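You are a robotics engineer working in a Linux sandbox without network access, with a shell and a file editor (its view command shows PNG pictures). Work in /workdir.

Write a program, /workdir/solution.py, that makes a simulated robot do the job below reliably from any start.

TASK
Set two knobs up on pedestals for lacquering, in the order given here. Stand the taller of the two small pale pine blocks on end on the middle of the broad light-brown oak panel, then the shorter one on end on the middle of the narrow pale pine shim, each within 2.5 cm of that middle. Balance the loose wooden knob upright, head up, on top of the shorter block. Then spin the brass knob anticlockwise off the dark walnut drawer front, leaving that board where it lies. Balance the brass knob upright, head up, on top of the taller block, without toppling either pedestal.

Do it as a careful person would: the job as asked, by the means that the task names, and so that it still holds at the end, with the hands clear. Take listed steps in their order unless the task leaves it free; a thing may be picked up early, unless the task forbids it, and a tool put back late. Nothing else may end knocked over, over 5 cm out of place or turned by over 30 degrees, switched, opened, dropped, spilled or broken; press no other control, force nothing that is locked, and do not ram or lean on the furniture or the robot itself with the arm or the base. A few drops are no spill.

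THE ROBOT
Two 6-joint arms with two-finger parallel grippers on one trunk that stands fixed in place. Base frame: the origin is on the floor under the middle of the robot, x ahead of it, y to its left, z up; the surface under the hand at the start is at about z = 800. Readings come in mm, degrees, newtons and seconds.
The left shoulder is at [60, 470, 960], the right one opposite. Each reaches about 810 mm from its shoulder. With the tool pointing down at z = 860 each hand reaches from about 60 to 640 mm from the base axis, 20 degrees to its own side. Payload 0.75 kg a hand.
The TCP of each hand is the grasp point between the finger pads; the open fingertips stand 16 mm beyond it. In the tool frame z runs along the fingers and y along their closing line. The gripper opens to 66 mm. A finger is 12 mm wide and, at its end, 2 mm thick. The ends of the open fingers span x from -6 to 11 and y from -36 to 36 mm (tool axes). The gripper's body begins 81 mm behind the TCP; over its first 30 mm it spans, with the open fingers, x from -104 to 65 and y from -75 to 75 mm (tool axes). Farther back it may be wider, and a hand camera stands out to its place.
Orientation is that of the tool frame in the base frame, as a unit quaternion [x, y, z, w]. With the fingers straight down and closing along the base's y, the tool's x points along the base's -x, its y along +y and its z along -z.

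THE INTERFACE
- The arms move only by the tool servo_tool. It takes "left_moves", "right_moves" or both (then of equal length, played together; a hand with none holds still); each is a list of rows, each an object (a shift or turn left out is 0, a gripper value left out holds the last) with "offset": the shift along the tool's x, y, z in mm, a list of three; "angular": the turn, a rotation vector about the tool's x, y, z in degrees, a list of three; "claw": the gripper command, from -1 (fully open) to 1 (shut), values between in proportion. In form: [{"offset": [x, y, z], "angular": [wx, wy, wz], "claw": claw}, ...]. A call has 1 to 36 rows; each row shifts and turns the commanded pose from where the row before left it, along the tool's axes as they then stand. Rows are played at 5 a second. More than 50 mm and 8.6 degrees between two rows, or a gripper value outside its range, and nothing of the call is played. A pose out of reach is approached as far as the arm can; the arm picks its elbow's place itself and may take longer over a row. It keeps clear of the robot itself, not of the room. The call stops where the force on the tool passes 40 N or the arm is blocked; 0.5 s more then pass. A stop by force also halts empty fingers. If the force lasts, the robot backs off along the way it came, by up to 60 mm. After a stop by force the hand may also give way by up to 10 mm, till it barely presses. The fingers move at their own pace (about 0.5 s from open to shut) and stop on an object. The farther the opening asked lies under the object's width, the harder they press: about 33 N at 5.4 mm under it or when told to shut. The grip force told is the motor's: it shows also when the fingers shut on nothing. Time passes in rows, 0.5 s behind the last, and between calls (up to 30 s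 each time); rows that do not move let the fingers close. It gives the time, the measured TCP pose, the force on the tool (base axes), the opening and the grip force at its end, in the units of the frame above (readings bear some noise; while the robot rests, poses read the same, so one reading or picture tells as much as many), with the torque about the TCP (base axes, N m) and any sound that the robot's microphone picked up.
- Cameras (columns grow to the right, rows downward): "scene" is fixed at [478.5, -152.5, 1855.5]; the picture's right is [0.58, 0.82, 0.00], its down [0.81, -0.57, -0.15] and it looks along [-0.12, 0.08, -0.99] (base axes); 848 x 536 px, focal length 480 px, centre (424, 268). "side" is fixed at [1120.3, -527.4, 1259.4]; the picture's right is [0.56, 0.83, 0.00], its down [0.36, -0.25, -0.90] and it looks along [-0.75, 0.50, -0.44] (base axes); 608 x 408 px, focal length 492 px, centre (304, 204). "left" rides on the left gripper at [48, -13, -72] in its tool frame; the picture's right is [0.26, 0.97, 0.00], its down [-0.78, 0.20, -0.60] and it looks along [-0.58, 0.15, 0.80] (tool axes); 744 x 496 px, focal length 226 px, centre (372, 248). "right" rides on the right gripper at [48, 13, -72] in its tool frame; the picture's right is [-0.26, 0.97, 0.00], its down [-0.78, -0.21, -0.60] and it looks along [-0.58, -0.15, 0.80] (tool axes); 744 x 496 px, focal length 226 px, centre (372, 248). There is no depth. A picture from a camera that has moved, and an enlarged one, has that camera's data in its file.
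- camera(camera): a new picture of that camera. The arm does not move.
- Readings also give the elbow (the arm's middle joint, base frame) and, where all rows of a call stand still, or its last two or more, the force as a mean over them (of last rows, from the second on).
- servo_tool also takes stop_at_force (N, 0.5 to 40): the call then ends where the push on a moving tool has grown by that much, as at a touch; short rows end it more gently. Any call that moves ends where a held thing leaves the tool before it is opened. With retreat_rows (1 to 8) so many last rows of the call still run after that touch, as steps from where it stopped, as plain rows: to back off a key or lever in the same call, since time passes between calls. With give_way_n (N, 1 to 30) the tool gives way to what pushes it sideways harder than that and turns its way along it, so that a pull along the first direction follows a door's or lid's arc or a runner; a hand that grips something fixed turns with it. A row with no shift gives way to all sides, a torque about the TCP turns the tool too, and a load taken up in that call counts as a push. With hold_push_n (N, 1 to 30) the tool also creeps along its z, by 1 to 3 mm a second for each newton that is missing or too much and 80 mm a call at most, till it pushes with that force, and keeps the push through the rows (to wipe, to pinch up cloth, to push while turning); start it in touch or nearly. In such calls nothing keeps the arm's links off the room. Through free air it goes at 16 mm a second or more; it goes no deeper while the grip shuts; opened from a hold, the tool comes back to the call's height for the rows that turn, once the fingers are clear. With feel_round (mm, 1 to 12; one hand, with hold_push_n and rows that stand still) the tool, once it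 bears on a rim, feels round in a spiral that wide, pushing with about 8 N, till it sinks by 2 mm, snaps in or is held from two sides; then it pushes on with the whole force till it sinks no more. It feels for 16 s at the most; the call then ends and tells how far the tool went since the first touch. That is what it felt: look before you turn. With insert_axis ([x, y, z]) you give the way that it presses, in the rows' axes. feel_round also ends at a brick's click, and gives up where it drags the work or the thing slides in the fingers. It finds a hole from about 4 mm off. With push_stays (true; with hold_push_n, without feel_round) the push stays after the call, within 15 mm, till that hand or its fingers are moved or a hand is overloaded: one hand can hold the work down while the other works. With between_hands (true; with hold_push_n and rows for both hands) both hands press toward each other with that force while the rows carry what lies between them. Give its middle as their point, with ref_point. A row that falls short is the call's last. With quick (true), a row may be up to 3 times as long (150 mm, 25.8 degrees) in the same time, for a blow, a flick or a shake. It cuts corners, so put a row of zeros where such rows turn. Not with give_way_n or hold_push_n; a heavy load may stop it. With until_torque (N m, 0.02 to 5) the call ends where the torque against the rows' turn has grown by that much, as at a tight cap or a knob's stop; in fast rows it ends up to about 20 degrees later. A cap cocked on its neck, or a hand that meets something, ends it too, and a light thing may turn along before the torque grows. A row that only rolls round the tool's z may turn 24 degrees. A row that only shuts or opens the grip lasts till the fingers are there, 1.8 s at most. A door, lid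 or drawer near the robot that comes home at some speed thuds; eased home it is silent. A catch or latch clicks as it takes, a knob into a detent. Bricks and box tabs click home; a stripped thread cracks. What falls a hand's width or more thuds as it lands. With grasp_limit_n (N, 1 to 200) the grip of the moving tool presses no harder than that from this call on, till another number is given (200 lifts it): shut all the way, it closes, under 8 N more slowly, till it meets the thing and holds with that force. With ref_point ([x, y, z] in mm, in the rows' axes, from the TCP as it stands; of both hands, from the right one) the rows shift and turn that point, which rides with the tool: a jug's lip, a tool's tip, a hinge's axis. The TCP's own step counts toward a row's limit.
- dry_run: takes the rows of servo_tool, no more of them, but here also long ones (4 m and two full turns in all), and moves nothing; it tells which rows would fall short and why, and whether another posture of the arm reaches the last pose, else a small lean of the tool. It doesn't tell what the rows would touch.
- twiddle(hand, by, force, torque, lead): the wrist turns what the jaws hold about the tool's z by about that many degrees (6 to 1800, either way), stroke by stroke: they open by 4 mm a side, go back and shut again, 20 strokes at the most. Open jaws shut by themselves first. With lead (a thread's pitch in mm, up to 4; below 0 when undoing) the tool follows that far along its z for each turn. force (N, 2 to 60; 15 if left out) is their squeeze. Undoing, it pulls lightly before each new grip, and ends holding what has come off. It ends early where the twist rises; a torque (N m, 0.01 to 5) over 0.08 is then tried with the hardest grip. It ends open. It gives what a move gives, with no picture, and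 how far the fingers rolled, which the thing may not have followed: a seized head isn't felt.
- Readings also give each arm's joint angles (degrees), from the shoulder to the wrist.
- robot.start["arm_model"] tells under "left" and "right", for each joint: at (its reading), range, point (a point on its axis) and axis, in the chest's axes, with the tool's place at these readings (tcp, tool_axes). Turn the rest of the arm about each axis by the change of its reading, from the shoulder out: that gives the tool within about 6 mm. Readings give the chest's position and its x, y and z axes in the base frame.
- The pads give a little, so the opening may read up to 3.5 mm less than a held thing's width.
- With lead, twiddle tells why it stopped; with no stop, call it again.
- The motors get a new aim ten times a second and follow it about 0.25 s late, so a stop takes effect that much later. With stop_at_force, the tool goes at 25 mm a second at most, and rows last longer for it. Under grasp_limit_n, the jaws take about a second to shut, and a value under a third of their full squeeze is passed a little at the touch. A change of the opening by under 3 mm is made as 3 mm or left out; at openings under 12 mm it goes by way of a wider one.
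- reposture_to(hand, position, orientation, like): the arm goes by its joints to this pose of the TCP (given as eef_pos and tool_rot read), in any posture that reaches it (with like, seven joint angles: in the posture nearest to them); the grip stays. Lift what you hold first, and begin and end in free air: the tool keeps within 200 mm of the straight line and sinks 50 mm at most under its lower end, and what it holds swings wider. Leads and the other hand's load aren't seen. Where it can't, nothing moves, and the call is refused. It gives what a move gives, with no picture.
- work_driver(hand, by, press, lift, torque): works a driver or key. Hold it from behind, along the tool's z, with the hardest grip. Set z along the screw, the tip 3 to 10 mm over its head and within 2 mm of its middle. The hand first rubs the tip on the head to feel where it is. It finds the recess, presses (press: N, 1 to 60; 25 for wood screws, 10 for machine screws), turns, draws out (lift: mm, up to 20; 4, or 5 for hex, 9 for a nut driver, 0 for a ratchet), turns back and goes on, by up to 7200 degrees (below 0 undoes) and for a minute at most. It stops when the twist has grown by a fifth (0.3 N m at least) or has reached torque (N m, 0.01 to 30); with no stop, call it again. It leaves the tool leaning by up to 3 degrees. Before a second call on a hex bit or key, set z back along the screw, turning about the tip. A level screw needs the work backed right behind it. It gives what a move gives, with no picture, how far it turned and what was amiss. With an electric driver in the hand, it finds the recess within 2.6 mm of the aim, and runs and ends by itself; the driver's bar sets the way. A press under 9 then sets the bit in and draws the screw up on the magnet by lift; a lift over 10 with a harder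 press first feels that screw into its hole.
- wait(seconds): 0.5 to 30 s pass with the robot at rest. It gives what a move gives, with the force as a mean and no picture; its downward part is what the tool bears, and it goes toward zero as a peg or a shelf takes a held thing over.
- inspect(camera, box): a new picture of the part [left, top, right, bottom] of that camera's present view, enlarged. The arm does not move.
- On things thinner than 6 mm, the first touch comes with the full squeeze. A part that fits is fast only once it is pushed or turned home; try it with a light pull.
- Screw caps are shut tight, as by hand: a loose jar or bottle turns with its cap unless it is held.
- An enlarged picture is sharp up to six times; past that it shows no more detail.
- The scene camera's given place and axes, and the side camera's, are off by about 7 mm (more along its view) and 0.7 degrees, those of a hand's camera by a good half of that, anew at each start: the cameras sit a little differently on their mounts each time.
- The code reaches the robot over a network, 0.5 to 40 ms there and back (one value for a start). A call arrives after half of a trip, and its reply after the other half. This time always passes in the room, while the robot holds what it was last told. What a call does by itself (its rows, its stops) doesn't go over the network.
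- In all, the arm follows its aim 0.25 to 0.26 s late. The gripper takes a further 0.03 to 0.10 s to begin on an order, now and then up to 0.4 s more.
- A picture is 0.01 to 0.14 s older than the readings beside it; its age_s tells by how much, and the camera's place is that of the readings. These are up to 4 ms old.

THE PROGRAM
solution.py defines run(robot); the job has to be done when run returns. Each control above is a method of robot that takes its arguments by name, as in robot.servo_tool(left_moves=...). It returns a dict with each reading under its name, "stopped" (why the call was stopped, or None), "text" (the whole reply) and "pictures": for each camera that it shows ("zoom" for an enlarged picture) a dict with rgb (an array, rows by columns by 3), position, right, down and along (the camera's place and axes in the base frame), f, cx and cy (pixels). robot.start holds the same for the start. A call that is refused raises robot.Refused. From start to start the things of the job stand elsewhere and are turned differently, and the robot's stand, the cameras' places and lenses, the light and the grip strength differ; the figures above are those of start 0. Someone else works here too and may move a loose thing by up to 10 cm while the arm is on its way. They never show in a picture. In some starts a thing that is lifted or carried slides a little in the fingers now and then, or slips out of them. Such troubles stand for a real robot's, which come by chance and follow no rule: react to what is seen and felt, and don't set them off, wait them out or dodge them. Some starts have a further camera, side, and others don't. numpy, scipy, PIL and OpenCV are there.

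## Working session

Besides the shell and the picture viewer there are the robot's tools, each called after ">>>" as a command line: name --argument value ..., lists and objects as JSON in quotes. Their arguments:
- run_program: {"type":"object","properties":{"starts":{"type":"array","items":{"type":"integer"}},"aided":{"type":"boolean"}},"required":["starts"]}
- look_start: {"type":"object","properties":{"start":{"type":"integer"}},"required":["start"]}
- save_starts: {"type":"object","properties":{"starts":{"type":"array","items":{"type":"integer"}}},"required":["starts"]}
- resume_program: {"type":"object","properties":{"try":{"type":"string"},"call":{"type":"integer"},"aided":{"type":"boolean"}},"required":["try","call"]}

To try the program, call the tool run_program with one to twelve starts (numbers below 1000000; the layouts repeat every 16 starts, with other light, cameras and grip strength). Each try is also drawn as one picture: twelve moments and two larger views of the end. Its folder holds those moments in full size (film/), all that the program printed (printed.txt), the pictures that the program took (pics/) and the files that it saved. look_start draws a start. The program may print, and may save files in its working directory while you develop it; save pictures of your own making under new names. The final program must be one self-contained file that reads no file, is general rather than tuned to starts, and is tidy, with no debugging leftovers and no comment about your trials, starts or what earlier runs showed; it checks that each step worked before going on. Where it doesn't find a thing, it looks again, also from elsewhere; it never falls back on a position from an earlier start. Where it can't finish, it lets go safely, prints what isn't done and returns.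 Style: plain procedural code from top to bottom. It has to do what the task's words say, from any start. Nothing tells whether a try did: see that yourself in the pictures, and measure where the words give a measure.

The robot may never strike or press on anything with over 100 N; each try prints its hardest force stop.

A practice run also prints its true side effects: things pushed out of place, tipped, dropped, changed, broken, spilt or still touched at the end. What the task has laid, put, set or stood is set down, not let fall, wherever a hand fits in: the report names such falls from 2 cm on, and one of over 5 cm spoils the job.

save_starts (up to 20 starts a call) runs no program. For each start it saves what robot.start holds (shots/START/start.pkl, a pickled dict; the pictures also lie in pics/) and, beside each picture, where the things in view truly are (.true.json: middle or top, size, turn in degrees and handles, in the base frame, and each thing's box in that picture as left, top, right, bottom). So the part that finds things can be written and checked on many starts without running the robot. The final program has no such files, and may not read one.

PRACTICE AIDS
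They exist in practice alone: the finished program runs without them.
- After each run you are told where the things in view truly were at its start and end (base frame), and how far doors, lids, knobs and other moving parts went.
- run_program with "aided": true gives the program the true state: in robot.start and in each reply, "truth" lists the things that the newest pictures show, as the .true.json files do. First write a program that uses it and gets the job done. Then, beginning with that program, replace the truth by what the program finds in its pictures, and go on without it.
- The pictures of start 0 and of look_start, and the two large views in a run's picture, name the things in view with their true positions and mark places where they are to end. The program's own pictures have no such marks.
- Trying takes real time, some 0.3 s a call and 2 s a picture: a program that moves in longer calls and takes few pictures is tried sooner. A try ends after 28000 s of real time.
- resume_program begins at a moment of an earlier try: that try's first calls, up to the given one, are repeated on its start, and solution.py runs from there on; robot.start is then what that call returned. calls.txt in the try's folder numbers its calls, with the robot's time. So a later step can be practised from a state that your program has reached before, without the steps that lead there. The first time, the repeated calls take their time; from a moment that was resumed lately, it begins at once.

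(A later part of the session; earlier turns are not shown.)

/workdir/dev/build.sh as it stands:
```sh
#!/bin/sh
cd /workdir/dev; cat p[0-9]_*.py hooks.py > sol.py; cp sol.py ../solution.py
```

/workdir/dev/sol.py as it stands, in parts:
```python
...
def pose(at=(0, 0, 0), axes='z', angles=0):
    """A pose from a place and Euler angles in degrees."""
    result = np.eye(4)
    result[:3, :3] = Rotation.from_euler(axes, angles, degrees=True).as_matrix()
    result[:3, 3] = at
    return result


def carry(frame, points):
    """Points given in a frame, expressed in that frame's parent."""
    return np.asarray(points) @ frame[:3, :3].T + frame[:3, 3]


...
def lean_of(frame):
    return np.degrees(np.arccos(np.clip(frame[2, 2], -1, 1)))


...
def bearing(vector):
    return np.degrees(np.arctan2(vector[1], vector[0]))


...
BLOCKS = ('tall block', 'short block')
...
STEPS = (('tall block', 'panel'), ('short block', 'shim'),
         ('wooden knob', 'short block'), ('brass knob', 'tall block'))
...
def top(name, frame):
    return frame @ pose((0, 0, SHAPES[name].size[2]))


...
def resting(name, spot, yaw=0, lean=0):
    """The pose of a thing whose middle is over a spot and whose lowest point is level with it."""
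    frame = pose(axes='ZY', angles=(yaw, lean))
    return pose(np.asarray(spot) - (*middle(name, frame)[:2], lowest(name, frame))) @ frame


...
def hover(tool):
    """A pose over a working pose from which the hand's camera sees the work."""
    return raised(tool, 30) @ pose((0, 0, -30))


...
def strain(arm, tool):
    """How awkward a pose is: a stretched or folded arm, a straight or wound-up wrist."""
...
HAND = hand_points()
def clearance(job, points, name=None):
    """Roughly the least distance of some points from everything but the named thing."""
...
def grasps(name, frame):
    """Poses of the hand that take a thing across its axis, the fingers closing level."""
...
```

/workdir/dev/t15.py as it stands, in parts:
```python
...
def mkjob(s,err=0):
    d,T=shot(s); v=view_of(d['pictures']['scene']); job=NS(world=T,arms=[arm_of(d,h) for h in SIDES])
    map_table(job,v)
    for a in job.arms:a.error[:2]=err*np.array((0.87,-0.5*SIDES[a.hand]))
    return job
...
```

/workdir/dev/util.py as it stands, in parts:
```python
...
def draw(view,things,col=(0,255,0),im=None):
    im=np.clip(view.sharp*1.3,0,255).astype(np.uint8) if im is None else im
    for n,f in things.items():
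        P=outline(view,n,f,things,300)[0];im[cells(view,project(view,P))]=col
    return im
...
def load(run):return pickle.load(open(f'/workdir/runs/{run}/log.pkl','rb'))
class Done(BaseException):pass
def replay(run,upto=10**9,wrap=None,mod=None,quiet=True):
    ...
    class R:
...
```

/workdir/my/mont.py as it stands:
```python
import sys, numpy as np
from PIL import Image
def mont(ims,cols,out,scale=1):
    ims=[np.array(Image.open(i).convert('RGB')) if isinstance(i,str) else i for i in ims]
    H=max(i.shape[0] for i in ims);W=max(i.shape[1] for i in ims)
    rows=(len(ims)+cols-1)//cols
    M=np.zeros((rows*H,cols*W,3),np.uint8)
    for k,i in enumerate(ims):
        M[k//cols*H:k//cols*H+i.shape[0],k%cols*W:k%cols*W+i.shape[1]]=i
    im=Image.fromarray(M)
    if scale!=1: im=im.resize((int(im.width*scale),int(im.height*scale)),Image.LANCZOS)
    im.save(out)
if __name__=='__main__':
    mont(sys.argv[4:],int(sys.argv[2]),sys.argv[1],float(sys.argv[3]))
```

```bash
cd /workdir; for s in 16 10 11; do echo == $s; grep -E " (plan|place|DROP|RESYNC|SETBACK|TEXT|REFUSED|TRUTH) " runs/010_start$s/trace.txt | grep -v "TRUTH ()" | cut -c1-200; done; cat dev/t16.py; sed -n 1,60p dev/t15.py
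```

```text
== 16
#11 plan tall block 0 0.01 right 0 [32.3 6.1 126.1 0.0 47.8 -44.4]
#21 place 0 0.08 panel [542.4 -350.7 879.5] [13.8 44.4 65.0 0.3 70.6 44.6]
#22 DROP tall block [501.6 -349.0 863.3]
#22 SETBACK dropped
#26 TRUTH ((pine  70 (412 -271 817) 90 -164))
#30 plan tall block 0 3.67 right 20 [14.7 32.8 100.2 26.2 50.7 70.8]
#32 SETBACK the tall block is not where it was
#35 TRUTH ((pine  70 (336 -312 817) 90 -165))
#39 plan tall block 0 3.81 right 25 [7.6 22.7 119.5 34.8 47.1 56.0]
#49 place 0 0.98 panel [539.7 -342.2 878.5] [34.8 61.2 57.6 -58.1 94.4 124.7]
#64 TRUTH ((pine  70 (547 -347 851) 180 -165))
#68 plan short block 0 5.06 left 50 [-65.9 33.2 111.4 76.6 48.3 -132.6]
#78 place 0 3.57 shim [671.0 132.6 856.3] [-33.1 63.5 48.5 37.9 24.5 -47.6]
#80 DROP short block [550.4 146.3 863.2]
#80 SETBACK dropped
#84 TRUTH ((pine  70 (547 -347 851) 180 -165) (pine  50 (582 91 817) 90 173))
#95 SETBACK the short block is out of reach
#96 TRUTH ((pine  70 (547 -347 851) 180 -165) (pine  50 (582 91 817) 90 173))
#100 SETBACK the short block is out of reach
#101 TRUTH ((pine  70 (547 -347 851) 180 -165) (pine  50 (582 91 817) 90 173))
#105 SETBACK SKIP short block
#105 SETBACK the short block is out of reach
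#106 TRUTH ((pine  70 (547 -347 851) 180 -165) (pine  50 (582 91 817) 90 173))
#134 place 0 0.25 tall block [540.3 -353.8 913.3] [14.1 40.8 64.4 -1.4 73.4 -89.0]
#136 DROP brass knob [449.2 -191.2 900.9]
#136 SETBACK dropped
#140 TRUTH ((pine  70 (547 -347 851) 180 -165) (pine  50 (582 91 817) 90 173))
#144 plan brass knob 0 1.77 right 5 [49.2 45.7 69.5 -0.4 59.8 3.8]
#161 place 0 0.03 tall block [542.2 -355.8 913.3] [13.6 38.8 67.9 -0.7 68.5 0.2]
#175 TRUTH ((pine  70 (547 -347 851) 180 -165) (pine  50 (582 91 817) 90 173))
== 10
#11 plan tall block 0 1.57 right 40 [52.5 23.6 114.7 -57.6 47.8 119.1]
#21 place 0 0.43 panel [634.4 -164.5 879.5] [27.9 52.8 59.3 0.4 27.6 -0.3]
#22 DROP tall block [611.2 -177.0 861.2]
#22 SETBACK dropped
#26 TRUTH ((pine  70 (513 -122 817) 90 -162))
#30 plan tall block 1 17.97 left 50 [-46.9 71.8 38.2 -42.0 29.7 55.2]
#32 SETBACK the tall block is not where it was
#35 TRUTH ((pine  70 (537 -190 817) 90 -161))
#39 plan tall block 2 13.61 right 10 [24.4 56.7 53.9 10.7 68.7 92.2]
#56 place 2 3.64 None [423.6 -247.2 823.2] [31.5 43.5 79.3 -0.0 67.6 -0.1]
#73 TRUTH ((pine  70 (404 -243 817) 90 -57))
#77 plan tall block 0 3.77 right 20 [34.0 51.0 66.8 0.6 82.2 1.6]
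#87 place 0 0.82 panel [629.2 -161.3 879.7] [42.9 63.0 56.7 -85.0 54.3 112.8]
#108 plan tall block 0 3.56 right 60 [39.3 61.9 52.8 -70.3 51.4 99.0]
#119 place 0 0.37 panel [633.0 -164.4 878.5] [18.2 55.2 66.3 82.2 34.1 -103.2]
#138 plan short block 0 3.02 left 40 [-45.2 34.6 101.2 41.8 66.0 -133.8]
#148 place 0 1.82 shim [637.2 143.5 858.9] [-29.4 57.4 54.4 -0.6 28.6 0.3]
#150 DROP short block [523.7 211.1 874.3]
#150 SETBACK dropped
#158 plan short block 0 2.99 left 35 [-22.3 51.1 72.1 -4.5 91.6 -6.6]
#168 place 0 0.34 shim [634.7 148.8 860.2] [-20.2 58.5 60.4 -69.3 33.5 90.9]
#188 plan wooden knob 0 2.25 left 40 [-7.2 34.2 105.2 -62.5 41.8 116.1]
#200 place 0 0.39 short block [639.3 144.2 896.4] [-29.3 54.8 52.0 0.0 33.5 0.1]
#201 DROP wooden knob [617.7 164.9 916.9]
#201 SETBACK dropped
#208 plan wooden knob 0 4.95 left 0 [-27.8 60.4 45.6 -0.0 74.0 20.4]
#218 place 0 0.64 short block [638.1 148.0 896.1] [-18.7 56.3 64.4 -90.6 36.7 109.9]
#259 place 1 3.62 drawer front [330.3 33.8 846.5] [-58.2 49.3 62.9 0.1 66.8 29.9]
#277 plan brass knob 0 3.11 right 45 [52.7 45.1 83.6 64.9 29.0 -91.1]
#287 place 0 0.35 tall block [635.8 -164.1 912.0] [23.9 50.3 59.5 27.7 30.0 -38.2]
#289 DROP brass knob [567.5 -143.1 921.5]
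#289 SETBACK dropped
#295 plan brass knob 0 8.88 right 5 [46.5 57.7 52.0 -4.6 67.7 -119.4]
#312 place 0 0.59 tall block [631.3 -161.7 914.7] [42.3 59.2 54.6 -76.8 53.9 102.6]
#332 RESYNC [-1.4 3.2 -3.5 -0.1 2.7 -2.2]
#333 TRUTH ((pine  70 (645 -161 851) 180 -31) (pine  50 (642 144 839) 180 121))
== 11
#11 plan tall block 0 0.2 right 20 [43.4 27.7 99.1 -1.8 33.3 4.3]
#21 place 0 0 panel [572.3 -215.8 879.9] [26.4 46.4 63.8 -0.2 49.7 0.1]
#23 DROP tall block [472.8 -193.3 853.7]
#23 SETBACK dropped
#27 TRUTH ((pine  70 (289 -175 817) 90 151))
#31 plan tall block 0 3.54 right 30 [71.2 33.3 103.4 -36.9 55.1 -55.4]
#41 place 0 0.63 panel [572.1 -221.3 880.8] [8.8 54.6 66.2 67.5 64.9 -112.6]
#60 plan short block 0 4.08 left 45 [-52.6 48.0 78.8 37.5 82.5 -136.5]
#70 place 0 2.21 shim [693.5 205.3 857.0] [-26.5 62.0 48.5 28.1 28.8 -38.5]
#71 DROP short block [447.7 224.5 837.0]
#71 SETBACK dropped
#79 plan short block 0 4.28 left 45 [-55.4 41.8 91.0 47.3 69.1 -130.3]
#89 place 0 2.11 shim [692.2 204.7 858.4] [-26.5 61.7 48.9 27.7 28.8 -38.4]
#112 plan wooden knob 0 4.27 left 50 [1.5 43.1 94.8 -59.1 63.1 131.4]
#122 place 0 1.38 short block [694.3 201.8 895.4] [-18.6 57.8 51.6 -35.6 26.2 44.9]
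#123 DROP wooden knob [606.5 261.0 886.0]
#123 SETBACK dropped
#127 TRUTH ((large 46 (488 337 818) 67 -130))
#131 plan wooden knob 0 2.24 left 5 [-15.0 36.8 89.2 -4.5 50.5 -133.5]
#141 place 0 0.61 short block [688.9 202.9 897.2] [-32.3 59.8 53.3 71.0 35.8 -89.2]
#195 place 1 3.21 drawer front [337.5 28.9 847.6] [-58.2 51.0 59.5 1.2 68.9 59.4]
#217 RESYNC [-0.4 0.1 -3.5 1.0 1.7 -0.3]
#221 plan brass knob 0 2.32 right 20 [60.6 49.2 65.3 -0.6 45.5 1.6]
#235 place 0 0 tall block [574.2 -215.5 914.9] [28.4 45.0 59.2 -7.0 56.5 19.8]
#237 TEXT servo_tool 310.2 (heard: thud) None
#237 DROP brass knob [544.8 -201.1 939.2]
#237 SETBACK dropped
#240 TRUTH ((brass 34 (479 -107 814) 71 -155))
#243 SETBACK the brass knob is out of reach
#244 TRUTH ((brass 34 (479 -107 814) 71 -155))
#247 SETBACK the brass knob is out of reach
#248 TRUTH ((brass 34 (479 -107 814) 71 -155))
#251 SETBACK the brass knob is out of reach
#252 TRUTH ((brass 34 (479 -107 814) 71 -155))
from t15 import *
import collections
rng=np.random.default_rng(1);C=collections.defaultdict(collections.Counter);t0=time.time();n=0
for s in range(16):
    job=mkjob(s,0);W=dict(job.world)
    for name,base in STEPS:
        a=W[name][:3,3];b=top(base,W[base])[:3,3]
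        for lean in SHAPES[name].leans[1:]:
          for rep in range(2):
            while True:
                p=a+(b-a)*rng.uniform(0,0.7)+np.r_[rng.normal(size=2)*35,0];p[2]=800
                for bd in BOARDS:
                    if over(bd,W[bd],p[None],-8)[0]:p[2]=top(bd,W[bd])[2,3]
                F=resting(name,p,rng.uniform(0,360),lean);job.world=dict(W)
                if p[0]>240 and clearance(job,carry(F,SHAPES[name].edges[::8,0]),name)>-0.5:break
            job.world[name]=F;o=chain(job,name,base);n+=1
            res=o[-1] if o[-1].isupper() else len(o);C[name,round(lean)][res]+=1
            if isinstance(res,str) and len(sys.argv)>1:
                sh=min((a.shoulder for a in job.arms),key=lambda q:norm(q-p));print(s,name[:5],round(lean),p,'r',norm((p-sh)[:2]).round(),'ax',((bearing(F[:2,2])-bearing(p-sh)+180)%360-180).round(),o)
        W[name]=pose(b,'z',20)
for k,v in C.items():print(k,dict(v))
print((time.time()-t0)/n)
from util import *
from types import SimpleNamespace as NS
np.set_printoptions(precision=0,suppress=True,linewidth=200)
sol.trace=lambda *a:None
def mkjob(s,err=0):
    d,T=shot(s); v=view_of(d['pictures']['scene']); job=NS(world=T,arms=[arm_of(d,h) for h in SIDES])
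    map_table(job,v)
    for a in job.arms:a.error[:2]=err*np.array((0.87,-0.5*SIDES[a.hand]))
    return job
def chain(job,name,base,first=None):
    out=[]
    for k in range(5):
        ranks=berths_for(job,name,base)
        if first and k==0: arm,hold=first;tot=0
        else:
            for b in ranks:
                tot,arm,fr,hold=best_grasp(job,name,b)
                if arm:break
            else: return out+['NOGRASP']
        for r,b in enumerate(ranks):
            t,be,tool=best_place(job,arm,name,hold,b)
            if t<np.inf:break
        else: return out+['NOPLACE']
        job.world[name]=tool@hold; j=joints_of(arm,as_read(arm,tool))
        out.append(f'{arm.hand[0]}{r}:{tot:.0f} t{180-lean_of(tool):.0f} e{j[2]:.0f} b{j[4]:.0f}')
        if r==0:return out
    return out+['LOOP']
if __name__=='__main__':
  for s in range(16):
    job=mkjob(s,-14);o=[]
    for name,base in STEPS:
        f=None
        if name=='brass knob':f=(min(job.arms,key=lambda a:norm(job.world[name][:3,3]-a.shoulder)),inv(tool_at((0,0,26),0,0)))
        o.append('>'.join(chain(job,name,base,f)))
    print(s,' | '.join(o))
```

```bash
cd /workdir/dev; cat util.py ed.py; grep WORLD ../runs/010_start15/trace.txt | sed -n 4p | cut -c1-400; grep WORLD ../runs/010_start16/trace.txt | sed -n 5p| cut -c1-400; grep WORLD ../runs/010_start11/trace.txt | tail -1| cut -c1-400; ./build.sh; python -c "
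from t15 import *
for s in (15,16,11,13):
    j=mkjob(s); print([(a.shoulder,a.upper,a.fore,a.palm) for a in j.arms][0])
"
```

```text
import sys,pickle,json,glob,time; sys.path.insert(0,'/workdir/my')
from mont import mont
import sol; from sol import *
NM={'oak panel':'panel','pine shim':'shim','large oak knob':'wooden knob','walnut drawer front':'drawer front','brass knob':'brass knob'}
def truth(L):
    o={}
    for t in L:
        n=NM.get(t['name'])
        if t['name']=='pine block':n='tall block' if max(t['size'])>60 else 'short block'
        if n:o[n]=pose([*t['centre'][:2],t['foot_top_z'][0]],'z',t['yaw'])
    return o
def shot(s):
    d=pickle.load(open(f'/workdir/shots/{s}/start.pkl','rb'));L=[]
    for f in glob.glob(f'/workdir/shots/{s}/pics/*.true.json'):L+=json.load(open(f))['things']
    return d,truth(L)
def draw(view,things,col=(0,255,0),im=None):
    im=np.clip(view.sharp*1.3,0,255).astype(np.uint8) if im is None else im
    for n,f in things.items():
        P=outline(view,n,f,things,300)[0];im[cells(view,project(view,P))]=col
    return im
def fk(m,q):
    T=np.eye(4)
    for i in range(7):
        T=T@nudge(np.r_[0,0,0,np.array(m['axis'][i])*(q[i]-m['at'][i])],np.array(m['point'][i]))
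    E=pose(m['tcp']);E[:3,:3]=Rotation.from_matrix(np.array(m['tool_axes']).T).as_matrix()
    return pose((0,0,960))@T@E
def ik(m,T,q):
    from scipy.optimize import least_squares
    f=lambda q:(lambda D:np.r_[D[:3,3],turn_of(D)*3,q[2]])(inv(T)@fk(m,q))
    return least_squares(f,q).x
def rd(r,h):
    T=pose(r[h+'_eef_pos']);T[:3,:3]=Rotation.from_quat(r[h+'_tool_rot']).as_matrix();return T
def load(run):return pickle.load(open(f'/workdir/runs/{run}/log.pkl','rb'))
class Done(BaseException):pass
def replay(run,upto=10**9,wrap=None,mod=None,quiet=True):
    import importlib.util,types
    if mod is None:
        sp=importlib.util.spec_from_file_location('s'+run,f'/workdir/runs/{run}/solution.py');mod=importlib.util.module_from_spec(sp);sp.loader.exec_module(mod)
    st,log=load(run)
    class R:
        start=st;i=0
        class Refused(Exception):pass
        def __getattr__(s,n):
            def f(**k):
                if R.i>=min(upto,len(log)):raise Done
                m,_,r=log[R.i];R.i+=1
                if m!=n:print('diverged',R.i,m,n);raise Done
                return r
            return f
    mod.trace=(lambda *a:None) if quiet else (lambda *a:print(f'#{R.i}',*[sol._fmt(x) for x in a]))
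    if wrap:wrap(mod,R)
    try:mod._run(R())
    except Done:pass
    return mod
import re
def sub(f,a,b):
    s=open(f).read(); assert s.count(a)==1,(f,a,s.count(a)); open(f,'w').write(s.replace(a,b))
def fn(f,name,new):
    s=open(f).read(); m=re.search(rf'^def {name}\(.*?(?=^\S|\Z)',s[:],re.S|re.M)
    i=m.start(); m2=re.compile(r'\n\n\n(?=\S)|\n*\Z').search(s,i)
    new=new.strip('\n')
    open(f,'w').write(s[:i]+(new+s[m2.start():] if new else s[m2.end():]))
#79 WORLD {drawe:[358.9 41.5 800.0 0.0] panel:[640.0 -113.8 800.0 0.0] shim:[634.3 115.7 800.0 0.0] tall :[642.0 -114.9 816.0 0.0] short:[502.5 102.0 817.7 89.4] woode:[389.9 327.7 800.0 0.0] brass:[359.4 41.1 820.0 0.0]}
#95 WORLD {drawe:[361.5 -28.5 800.0 0.0] panel:[540.8 -349.3 800.0 0.0] shim:[673.3 130.3 800.0 0.0] tall :[540.4 -353.9 816.0 0.0] short:[570.4 58.7 817.7 90.2] woode:[444.4 200.7 800.0 0.0] brass:[361.6 -28.3 820.0 0.0]}
#255 WORLD {drawe:[373.5 29.0 800.0 0.0] panel:[570.8 -216.3 800.0 0.0] shim:[694.4 203.8 800.0 0.0] tall :[571.9 -215.9 816.0 0.0] short:[695.5 202.9 814.0 0.0] woode:[692.5 203.8 864.0 0.0] brass:[483.8 -124.0 807.9 70.5]}
(array([ 60., 470., 960.]), np.float64(305.85164704477233), np.float64(299.98723306167545), np.float64(199.71286888931317))
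(array([ 60., 470., 960.]), np.float64(305.8633354947925), np.float64(300.000766665687), np.float64(199.81964367899369))
(array([ 60., 470., 960.]), np.float64(305.8283668988212), np.float64(299.99043318079333), np.float64(199.71714998967917))
(array([ 60., 470., 960.]), np.float64(305.8526769541179), np.float64(299.95189614336493), np.float64(199.8172414983252))
```

```bash
cd /workdir/dev; cat > t19.py <<'E'
from t15 import *
def case(s,name,spot,yaw,lean,done):
    job=mkjob(s,0)
    for n,b in STEPS[:done]: job.world[n]=pose(top(b,job.world[b])[:3,3],'z',20)
    for flip in ((0,180) if name in BLOCKS else (0,)):
        F=resting(name,(*spot,800),yaw+flip,lean); job.world[name]=F
        for arm in job.arms:
            print(s,name,arm.hand,'r',norm((F[:3,3]-arm.shoulder)[:2]).round(),'ax',round((yaw+flip-bearing(F[:3,3]-arm.shoulder)+180)%360-180))
            o=[]
            for g in grasps(name,F):
                st=max(strain(arm,g),strain(arm,hover(g)))
                if st<np.inf:o.append((round(180-lean_of(g)),round(st),round(clearance(job,carry(g,HAND),name))))
            print('   ',o)
case(15,'short block',(527,106),8,90,1)
case(16,'short block',(581,82),65,90,1)
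case(11,'brass knob',(479,-109),108,71,3)
E
python t19.py; grep -n "drawer front is not" -B12 ../runs/010_start14/trace.txt | grep -v joints | cut -c1-220
```

```text
15 short block left r 575.0 ax 48
    [(15, 6, 8), (20, 3, 7), (25, 1, 7), (30, 0, 7), (35, 0, 7), (40, 0, 7), (45, 0, 7), (50, 0, 6), (55, 1, -3), (60, 1, -7), (45, 0, -5), (40, 0, -2), (35, 0, 8), (30, 1, 8), (25, 1, 8), (20, 3, 8), (15, 6, 8)]
15 short block right r 723.0 ax -44
    []
15 short block left r 610.0 ax -136
    [(45, 0, -5), (40, 0, -6), (35, 0, 2), (30, 0, 1), (25, 1, 6), (20, 1, 8), (15, 3, 8), (10, 5, 8), (10, 5, 8), (15, 2, 8), (20, 1, 7), (25, 0, 7), (30, 0, 7), (35, 0, 7), (40, 0, 7), (45, 0, 5), (50, 1, -3), (55, 1, -9), (60, 1, -7)]
15 short block right r 760.0 ax 138
    []
16 short block left r 655.0 ax 104
    []
16 short block right r 735.0 ax 19
    []
16 short block left r 645.0 ax -80
    []
16 short block right r 783.0 ax -162
    []
11 brass knob left r 729.0 ax 162
    [(45, 6, -6), (45, 6, -5), (50, 4, -6), (55, 3, -7), (60, 3, -6)]
11 brass knob right r 547.0 ax 69
    [(0, 5, -1), (5, 3, -1), (10, 2, -1), (15, 1, -1), (20, 0, -1), (25, 0, -1), (30, 0, -1), (35, 0, -2), (40, 0, -6), (45, 1, -10), (50, 1, -13), (55, 1, -13), (60, 1, -8), (45, 0, -13), (40, 0, -13), (35, 0, -12), (30, 0, -13), (25, 0, -13), (20, 1, -12), (15, 1, -7), (10, 2, -2), (5, 3, -2), (0, 5, -2), (5, 7, -2)]
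369-#216 hold {brass knob:0.93} [-0.0 -0.4 27.3] moved [0.0 -0.1 0.0] [0.2 0.1 -0.7]
370-#216 look drawer front [-4.9 -3.7 -0.3] [-0.3 0.9 -0.4] {drawe:1}
371-#216 AT pulled 3.91 4.22
372-#217 move r 4 [366.2 -21.1 880.5] miss [-0.9 -2.0 -9.4] 1.21 F [0.6 -0.3 -9.9] g 31.2
374-#217 place 1 1.82 drawer front [329.0 -54.6 847.3] [56.6 46.2 68.3 1.4 65.2 -1.1]
375-#218 move r 1 [365.3 -23.1 881.1] miss [-0.2 0.1 -5.1] 0.48 F [3.3 5.4 -5.4] g 31.2
377-#219 move r 26 [329.5 -55.1 907.3] miss [-2.2 0.2 -5.9] 0.68 F [13.0 20.0 -1.5] g 30.6
379-#220 hold {brass knob:0.91} [0.0 -0.8 26.2] moved [0.0 -0.3 -1.2] [0.8 -0.6 2.1]
380-#220 look drawer front [-6.3 0.3 3.3] [-0.7 1.5 1.1] {drawe:0.32 panel:1 shim:1 short:0.95 woode:0.98}
381:#220 SETBACK the drawer front is not where it was
```

```bash
cd /workdir/dev; cat > t20.py <<'E'
from util import *
run,at=sys.argv[1],int(sys.argv[2])
def wrap(m,R):
    lk=m.look;ft=m.fit
    def fit(view,things,others,*a,**k):
        r=ft(view,things,others,*a,**k)
        if R.i==at and len(things)>1:
            im=draw(view,{**r[1],**others}); cv2.imwrite('/workdir/my/dbg.png',cv2.resize(im,None,fx=1.7,fy=1.7)[...,::-1]);print(r[2])
        return r
    m.fit=fit
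replay(run,at,wrap)
E
time python t20.py 010_start14 220
```

```text
diverged 52 servo_tool camera
real	0m9.829s
user	0m10.058s
sys	0m0.388s
```

```bash
cd /workdir/dev; python -c "
from util import *
st,log=load('010_start14')
print([ (i+1,l[0]) for i,l in enumerate(log) if 214<i<221])
a=log[219][2]['pictures']['right']['rgb'];b=log[215][2]['pictures']['right']['rgb']
cv2.imwrite('/workdir/my/dbg.png',np.hstack([b,a])[...,::-1])
for i in (215,219):print([(t['name'],t['centre'],t['yaw']) for t in log[i][2]['truth'] if 'walnut' in t['name']])
"
```

```text
[(216, 'camera'), (217, 'servo_tool'), (218, 'servo_tool'), (219, 'servo_tool'), (220, 'camera'), (221, 'servo_tool')]
[('walnut drawer front', [371.0, -20.0, 810.0], -88.0)]
[('walnut drawer front', [371.0, -20.0, 810.0], -88.0)]
```

View /workdir/my/dbg.png

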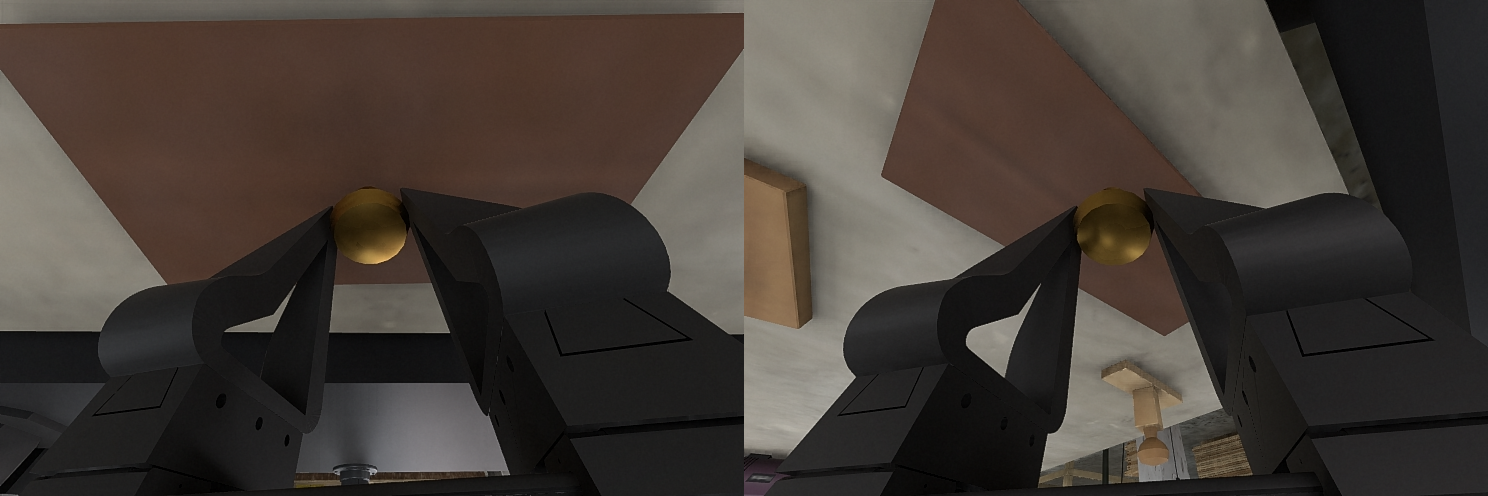

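```bash
cd /workdir/dev; awk -F'[# ]' '$2>=87 && $2<=108' ../runs/010_start10/trace.txt | grep -v -E "joints|move " | cut -c1-260 | tail -14; awk -F'[# ]' '$2>=326 && $2<=333' ../runs/010_start10/trace.txt | cut -c1-200 | grep -v hold; cat t17.py; grep -n -B8 -A6 "slipped" ../runs/007_start1/trace.txt | grep -v joints | cut -c1-260
```

```text
#94 AT foot 10 [-2.6 4.2] 8.75 0.35
#96 hold {tall block:0.95} [57.5 -0.0 27.7] moved [-0.0 0.3 0.1] [-1.4 -0.1 -0.3]
#96 look panel [-22.3 13.3 -7.4] [-1.3 -1.8 -2.3] {panel:0.69}
#96 AT foot 8.75 [0.8 2.3] 8.11 0.79
#98 hold {tall block:0.89} [57.4 -0.0 27.5] moved [-0.1 0.0 -0.1] [0.1 -0.3 -0.1]
#98 look panel [-22.7 14.0 -8.1] [-1.2 -1.8 -2.2] {panel:0.62}
#98 AT foot -1 [-0.8 1.2] -1.02 0.45
#104 TRUTH ()
#104 board drawer front 1
#104 board panel 1
#104 board shim 1
#108 pieces set() ((tall  0.4 (646 -184 816) 0) (short 0.02 (662 -193 833) 90) (short 0.22 (644 -186 816) 0) (short 0.65 (387 314 800) 0) (woode 0.65 (458 298 800) 0) (brass 0.04 (360 33 853) 174) (brass 0.65 (365 33 820) 0))
#108 WORLD {drawe:[365.2 32.9 800.0 0.0] panel:[635.2 -163.3 800.0 0.0] shim:[638.9 143.6 800.0 0.0] tall :[645.5 -183.6 816.0 0.0] short:[387.3 314.1 800.0 0.0] woode:[458.1 297.8 800.0 0.0] brass:[365.2 32.9 820.0 0.0]}
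#108 plan tall block 0 3.56 right 60 [39.3 61.9 52.8 -70.3 51.4 99.0]
#326 look tall block [-8.9 -10.5 -5.7] [3.7 1.2 -3.5] {panel:1 tall :0.94}
#326 AT foot 10.3 [-0.2 -2.4] 4.16 4.54
#327 move r 2 [629.7 -159.8 914.1] miss [0.4 2.4 4.6] 0.53 F [4.9 3.9 3.4] g 31.6
#327 joints r [1.0 1.0 1.0 -1.0 0.0 1.0] [0.8 -2.1 3.2 -0.5 -0.0 1.1] [0.7 -3.5 2.6 -0.2 -0.4 0.6] [43.0 60.7 52.3 -82.0 53.2 101.0]
#328 look tall block [-8.5 -11.1 -5.6] [3.8 1.3 -3.4] {panel:1 tall :0.97}
#328 AT foot -1 [1.9 2.2] 3.89 2.04
#331 move r 8 [603.3 -150.6 958.5] miss [-0.6 0.7 -4.3] 0.28 F [16.5 14.1 -5.0] g 65.6
#331 joints r [1.0 -1.0 1.0 1.0 1.0 -1.0] [0.7 -4.9 3.1 0.3 -0.4 0.3] [0.7 -3.3 2.8 -0.2 -0.4 0.8] [45.7 54.8 56.5 -80.0 56.3 99.0]
#332 move r 18 [300.0 -560.0 1030.0] miss [-7.7 9.2 -4.7] 2.2 F [12.9 -2.5 3.6] g 65.6
#332 joints r [-1.0 -1.0 1.0 1.0 -0.0 -1.0] [-1.0 -1.5 -0.5 0.0 2.0 -1.8] [0.6 -3.6 2.8 -0.1 -0.5 0.6] [-13.7 -11.8 107.5 -3.1 80.1 -5.9]
#332 RESYNC [-1.4 3.2 -3.5 -0.1 2.7 -2.2]
#333 TRUTH ((pine  70 (645 -161 851) 180 -31) (pine  50 (642 144 839) 180 121))
#333 board drawer front 1
#333 board panel 1
#333 board shim 0.89
from util import *
from types import SimpleNamespace as NS
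last=[None]
sol.trace=lambda *a:last.__setitem__(0,a)
def surveys(run):
    st,log=load(run);out=[]
    for i,(n,k,r) in enumerate(log):
        if k.get('camera')=='scene':
            if n=='camera':out.append((i+1,r,[]))
            else:out[-1][2].append((k['box'],r))
    return st,out
for run in sys.argv[1:]:
    st,S=surveys(run);job=NS(world={},scene=None,arms=[arm_of(st,h) for h in SIDES]);o=[]
    for i,r,Z in S[:5]:
        cnt=[0]
        def insp(camera,box):
            cnt[0]+=1;return min(Z,key=lambda z:norm(np.subtract(z[0],box)))[1]
        job.robot=NS(camera=lambda camera:r,inspect=insp)
        before={n:f for n,f in job.world.items() if n not in KNOBS};job.world={};seen=[];t=time.time()
        v=scene_view(job,before)
        d=find_pieces(job,'scene',v,[middle(*p) for p in without(before,*BOARDS).items()],seen,before)
        o.append(f"#{i} z{cnt[0]} {time.time()-t:.0f}s "+''.join('01'[int(stands_on(job.world,*s))] for s in STEPS)+('' if all(upright(f) for f in job.world.values()) else 'F'))
        if d or missing(job):print('   ',i,missing(job),sol._fmt(last[0][1:]))
    print(run,' | '.join(o))
30-#19 AT grasp [-0.6 -0.6 -1.1]
31-#20 closed 33.8
32-#21 move r 5 [489.5 -343.3 894.6] miss [-1.7 -1.1 -2.4] 0.52 F [-2.9 0.9 -9.5] g 33.8
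34-#21 place 0 0.01 panel [689.9 -360.4 880.7] [9.9 52.5 57.5 -0.2 35.0 0.1]
35-#22 move r 1 [487.8 -344.4 902.2] miss [-0.7 0.1 -0.6] 0.2 F [-2.5 0.8 -9.7] g 33.8
37-#23 TEXT servo_tool 31.6 (stopped in row 6 (right hand): the held thing left the tool; the commanded pose is now the measured one) stopped in row 6 (right hand): the held thing left the tool; the commanded pose is now the measured one
38:#23 SETBACK the tall block slipped out of the fingers
39-#25 move r 1 [529.6 -348.1 918.0] miss [-2.6 -0.3 -4.2] 0.54 F [-1.6 -0.6 -8.8] g 66.1
41-#26 move r 17 [300.0 -560.0 1030.0] miss [-1.1 -1.3 1.3] 0.68 F [12.7 -4.6 4.2] g 66.1
43-#27 board drawer front 1
44-#27 board panel 1
```

```bash
cd /workdir/dev; awk -F'[# ]' '$2>=86 && $2<=103' ../runs/010_start10/trace.txt | grep -v -E "joints|hold " | cut -c1-200; python -c "
from util import *
st,log=load('010_start10')
ims=[]
for i in range(86,110):
    n,k,r=log[i]
    if n=='camera':
        print(i+1,k,[(t['name'],t['centre'],t['yaw'],t['tilt']) for t in r['truth'] if t['name']=='oak panel' or max(t['size'])==70])
        if k['camera']=='right':ims.append(r['pictures']['right']['rgb'])
cv2.imwrite('/workdir/my/dbg.png',np.hstack([ims[0],ims[-1]])[...,::-1])
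"
```

```text
#86 closed 33.8
#87 move r 5 [419.9 -224.7 853.7] miss [0.6 -0.4 -0.9] 0.25 F [0.0 -0.1 -8.9] g 33.8
#87 place 0 0.82 panel [629.2 -161.3 879.7] [42.9 63.0 56.7 -85.0 54.3 112.8]
#88 move r 3 [420.5 -225.1 892.8] miss [-0.5 -0.4 0.0] 0.16 F [-2.8 -1.1 -9.2] g 33.8
#89 move r 23 [602.3 -153.2 920.3] miss [2.9 -0.4 1.5] 0.69 F [3.1 5.5 4.5] g 33.8
#90 look panel [-16.9 8.3 -6.6] [0.1 -0.3 -4.2] {panel:0.84}
#91 move r 5 [628.6 -161.2 903.3] miss [-1.4 -0.8 -3.8] 0.4 F [-19.2 -14.1 3.2] g 33.8
#92 look panel [-18.6 8.7 -6.1] [-0.4 -1.1 -3.1] {panel:0.8}
#92 AT foot 24 [-2.0 -0.3] 20.38 0.57
#93 move r 2 [627.7 -160.9 889.2] miss [-1.6 1.5 0.0] 0.35 F [-16.2 -16.5 3.8] g 33.8
#94 look panel [-20.8 11.5 -7.7] [-0.7 -1.4 -2.7] {panel:0.7}
#94 AT foot 10 [-2.6 4.2] 8.75 0.35
#95 move r 1 [627.5 -160.8 888.0] miss [0.3 0.6 -0.7] 0.14 F [-17.6 -13.7 5.0] g 33.8
#96 look panel [-22.3 13.3 -7.4] [-1.3 -1.8 -2.3] {panel:0.69}
#96 AT foot 8.75 [0.8 2.3] 8.11 0.79
#97 move r 2 [627.4 -161.0 878.2] miss [-1.4 0.6 0.4] 0.39 F [-16.9 -11.7 7.7] g 33.8
#98 look panel [-22.7 14.0 -8.1] [-1.2 -1.8 -2.2] {panel:0.62}
#98 AT foot -1 [-0.8 1.2] -1.02 0.45
#101 move r 8 [598.8 -151.7 915.4] miss [-0.4 1.3 -4.6] 0.23 F [18.6 14.5 -6.9] g 66
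#102 move r 3 [598.4 -150.5 950.0] miss [-1.5 1.0 -3.5] 0.41 F [-1.2 -2.5 -8.3] g 66
#103 move r 19 [300.0 -560.0 1030.0] miss [-6.6 4.5 -3.0] 1.2 F [12.9 -4.3 2.9] g 66
90 {'camera': 'right'} [('pine block', [622.0, -169.0, 888.0], -105.0, 178), ('oak panel', [643.0, -162.0, 808.0], 116.0, 0)]
92 {'camera': 'right'} [('pine block', [650.0, -180.0, 872.0], -105.0, 176), ('oak panel', [643.0, -162.0, 808.0], 116.0, 0)]
94 {'camera': 'right'} [('pine block', [651.0, -178.0, 862.0], -106.0, 177), ('oak panel', [643.0, -162.0, 808.0], 116.0, 0)]
96 {'camera': 'right'} [('pine block', [655.0, -182.0, 861.0], -107.0, 176), ('oak panel', [643.0, -162.0, 808.0], 116.0, 0)]
98 {'camera': 'right'} [('pine block', [654.0, -184.0, 853.0], -107.0, 176), ('oak panel', [643.0, -162.0, 808.0], 116.0, 0)]
104 {'camera': 'scene'} []
```

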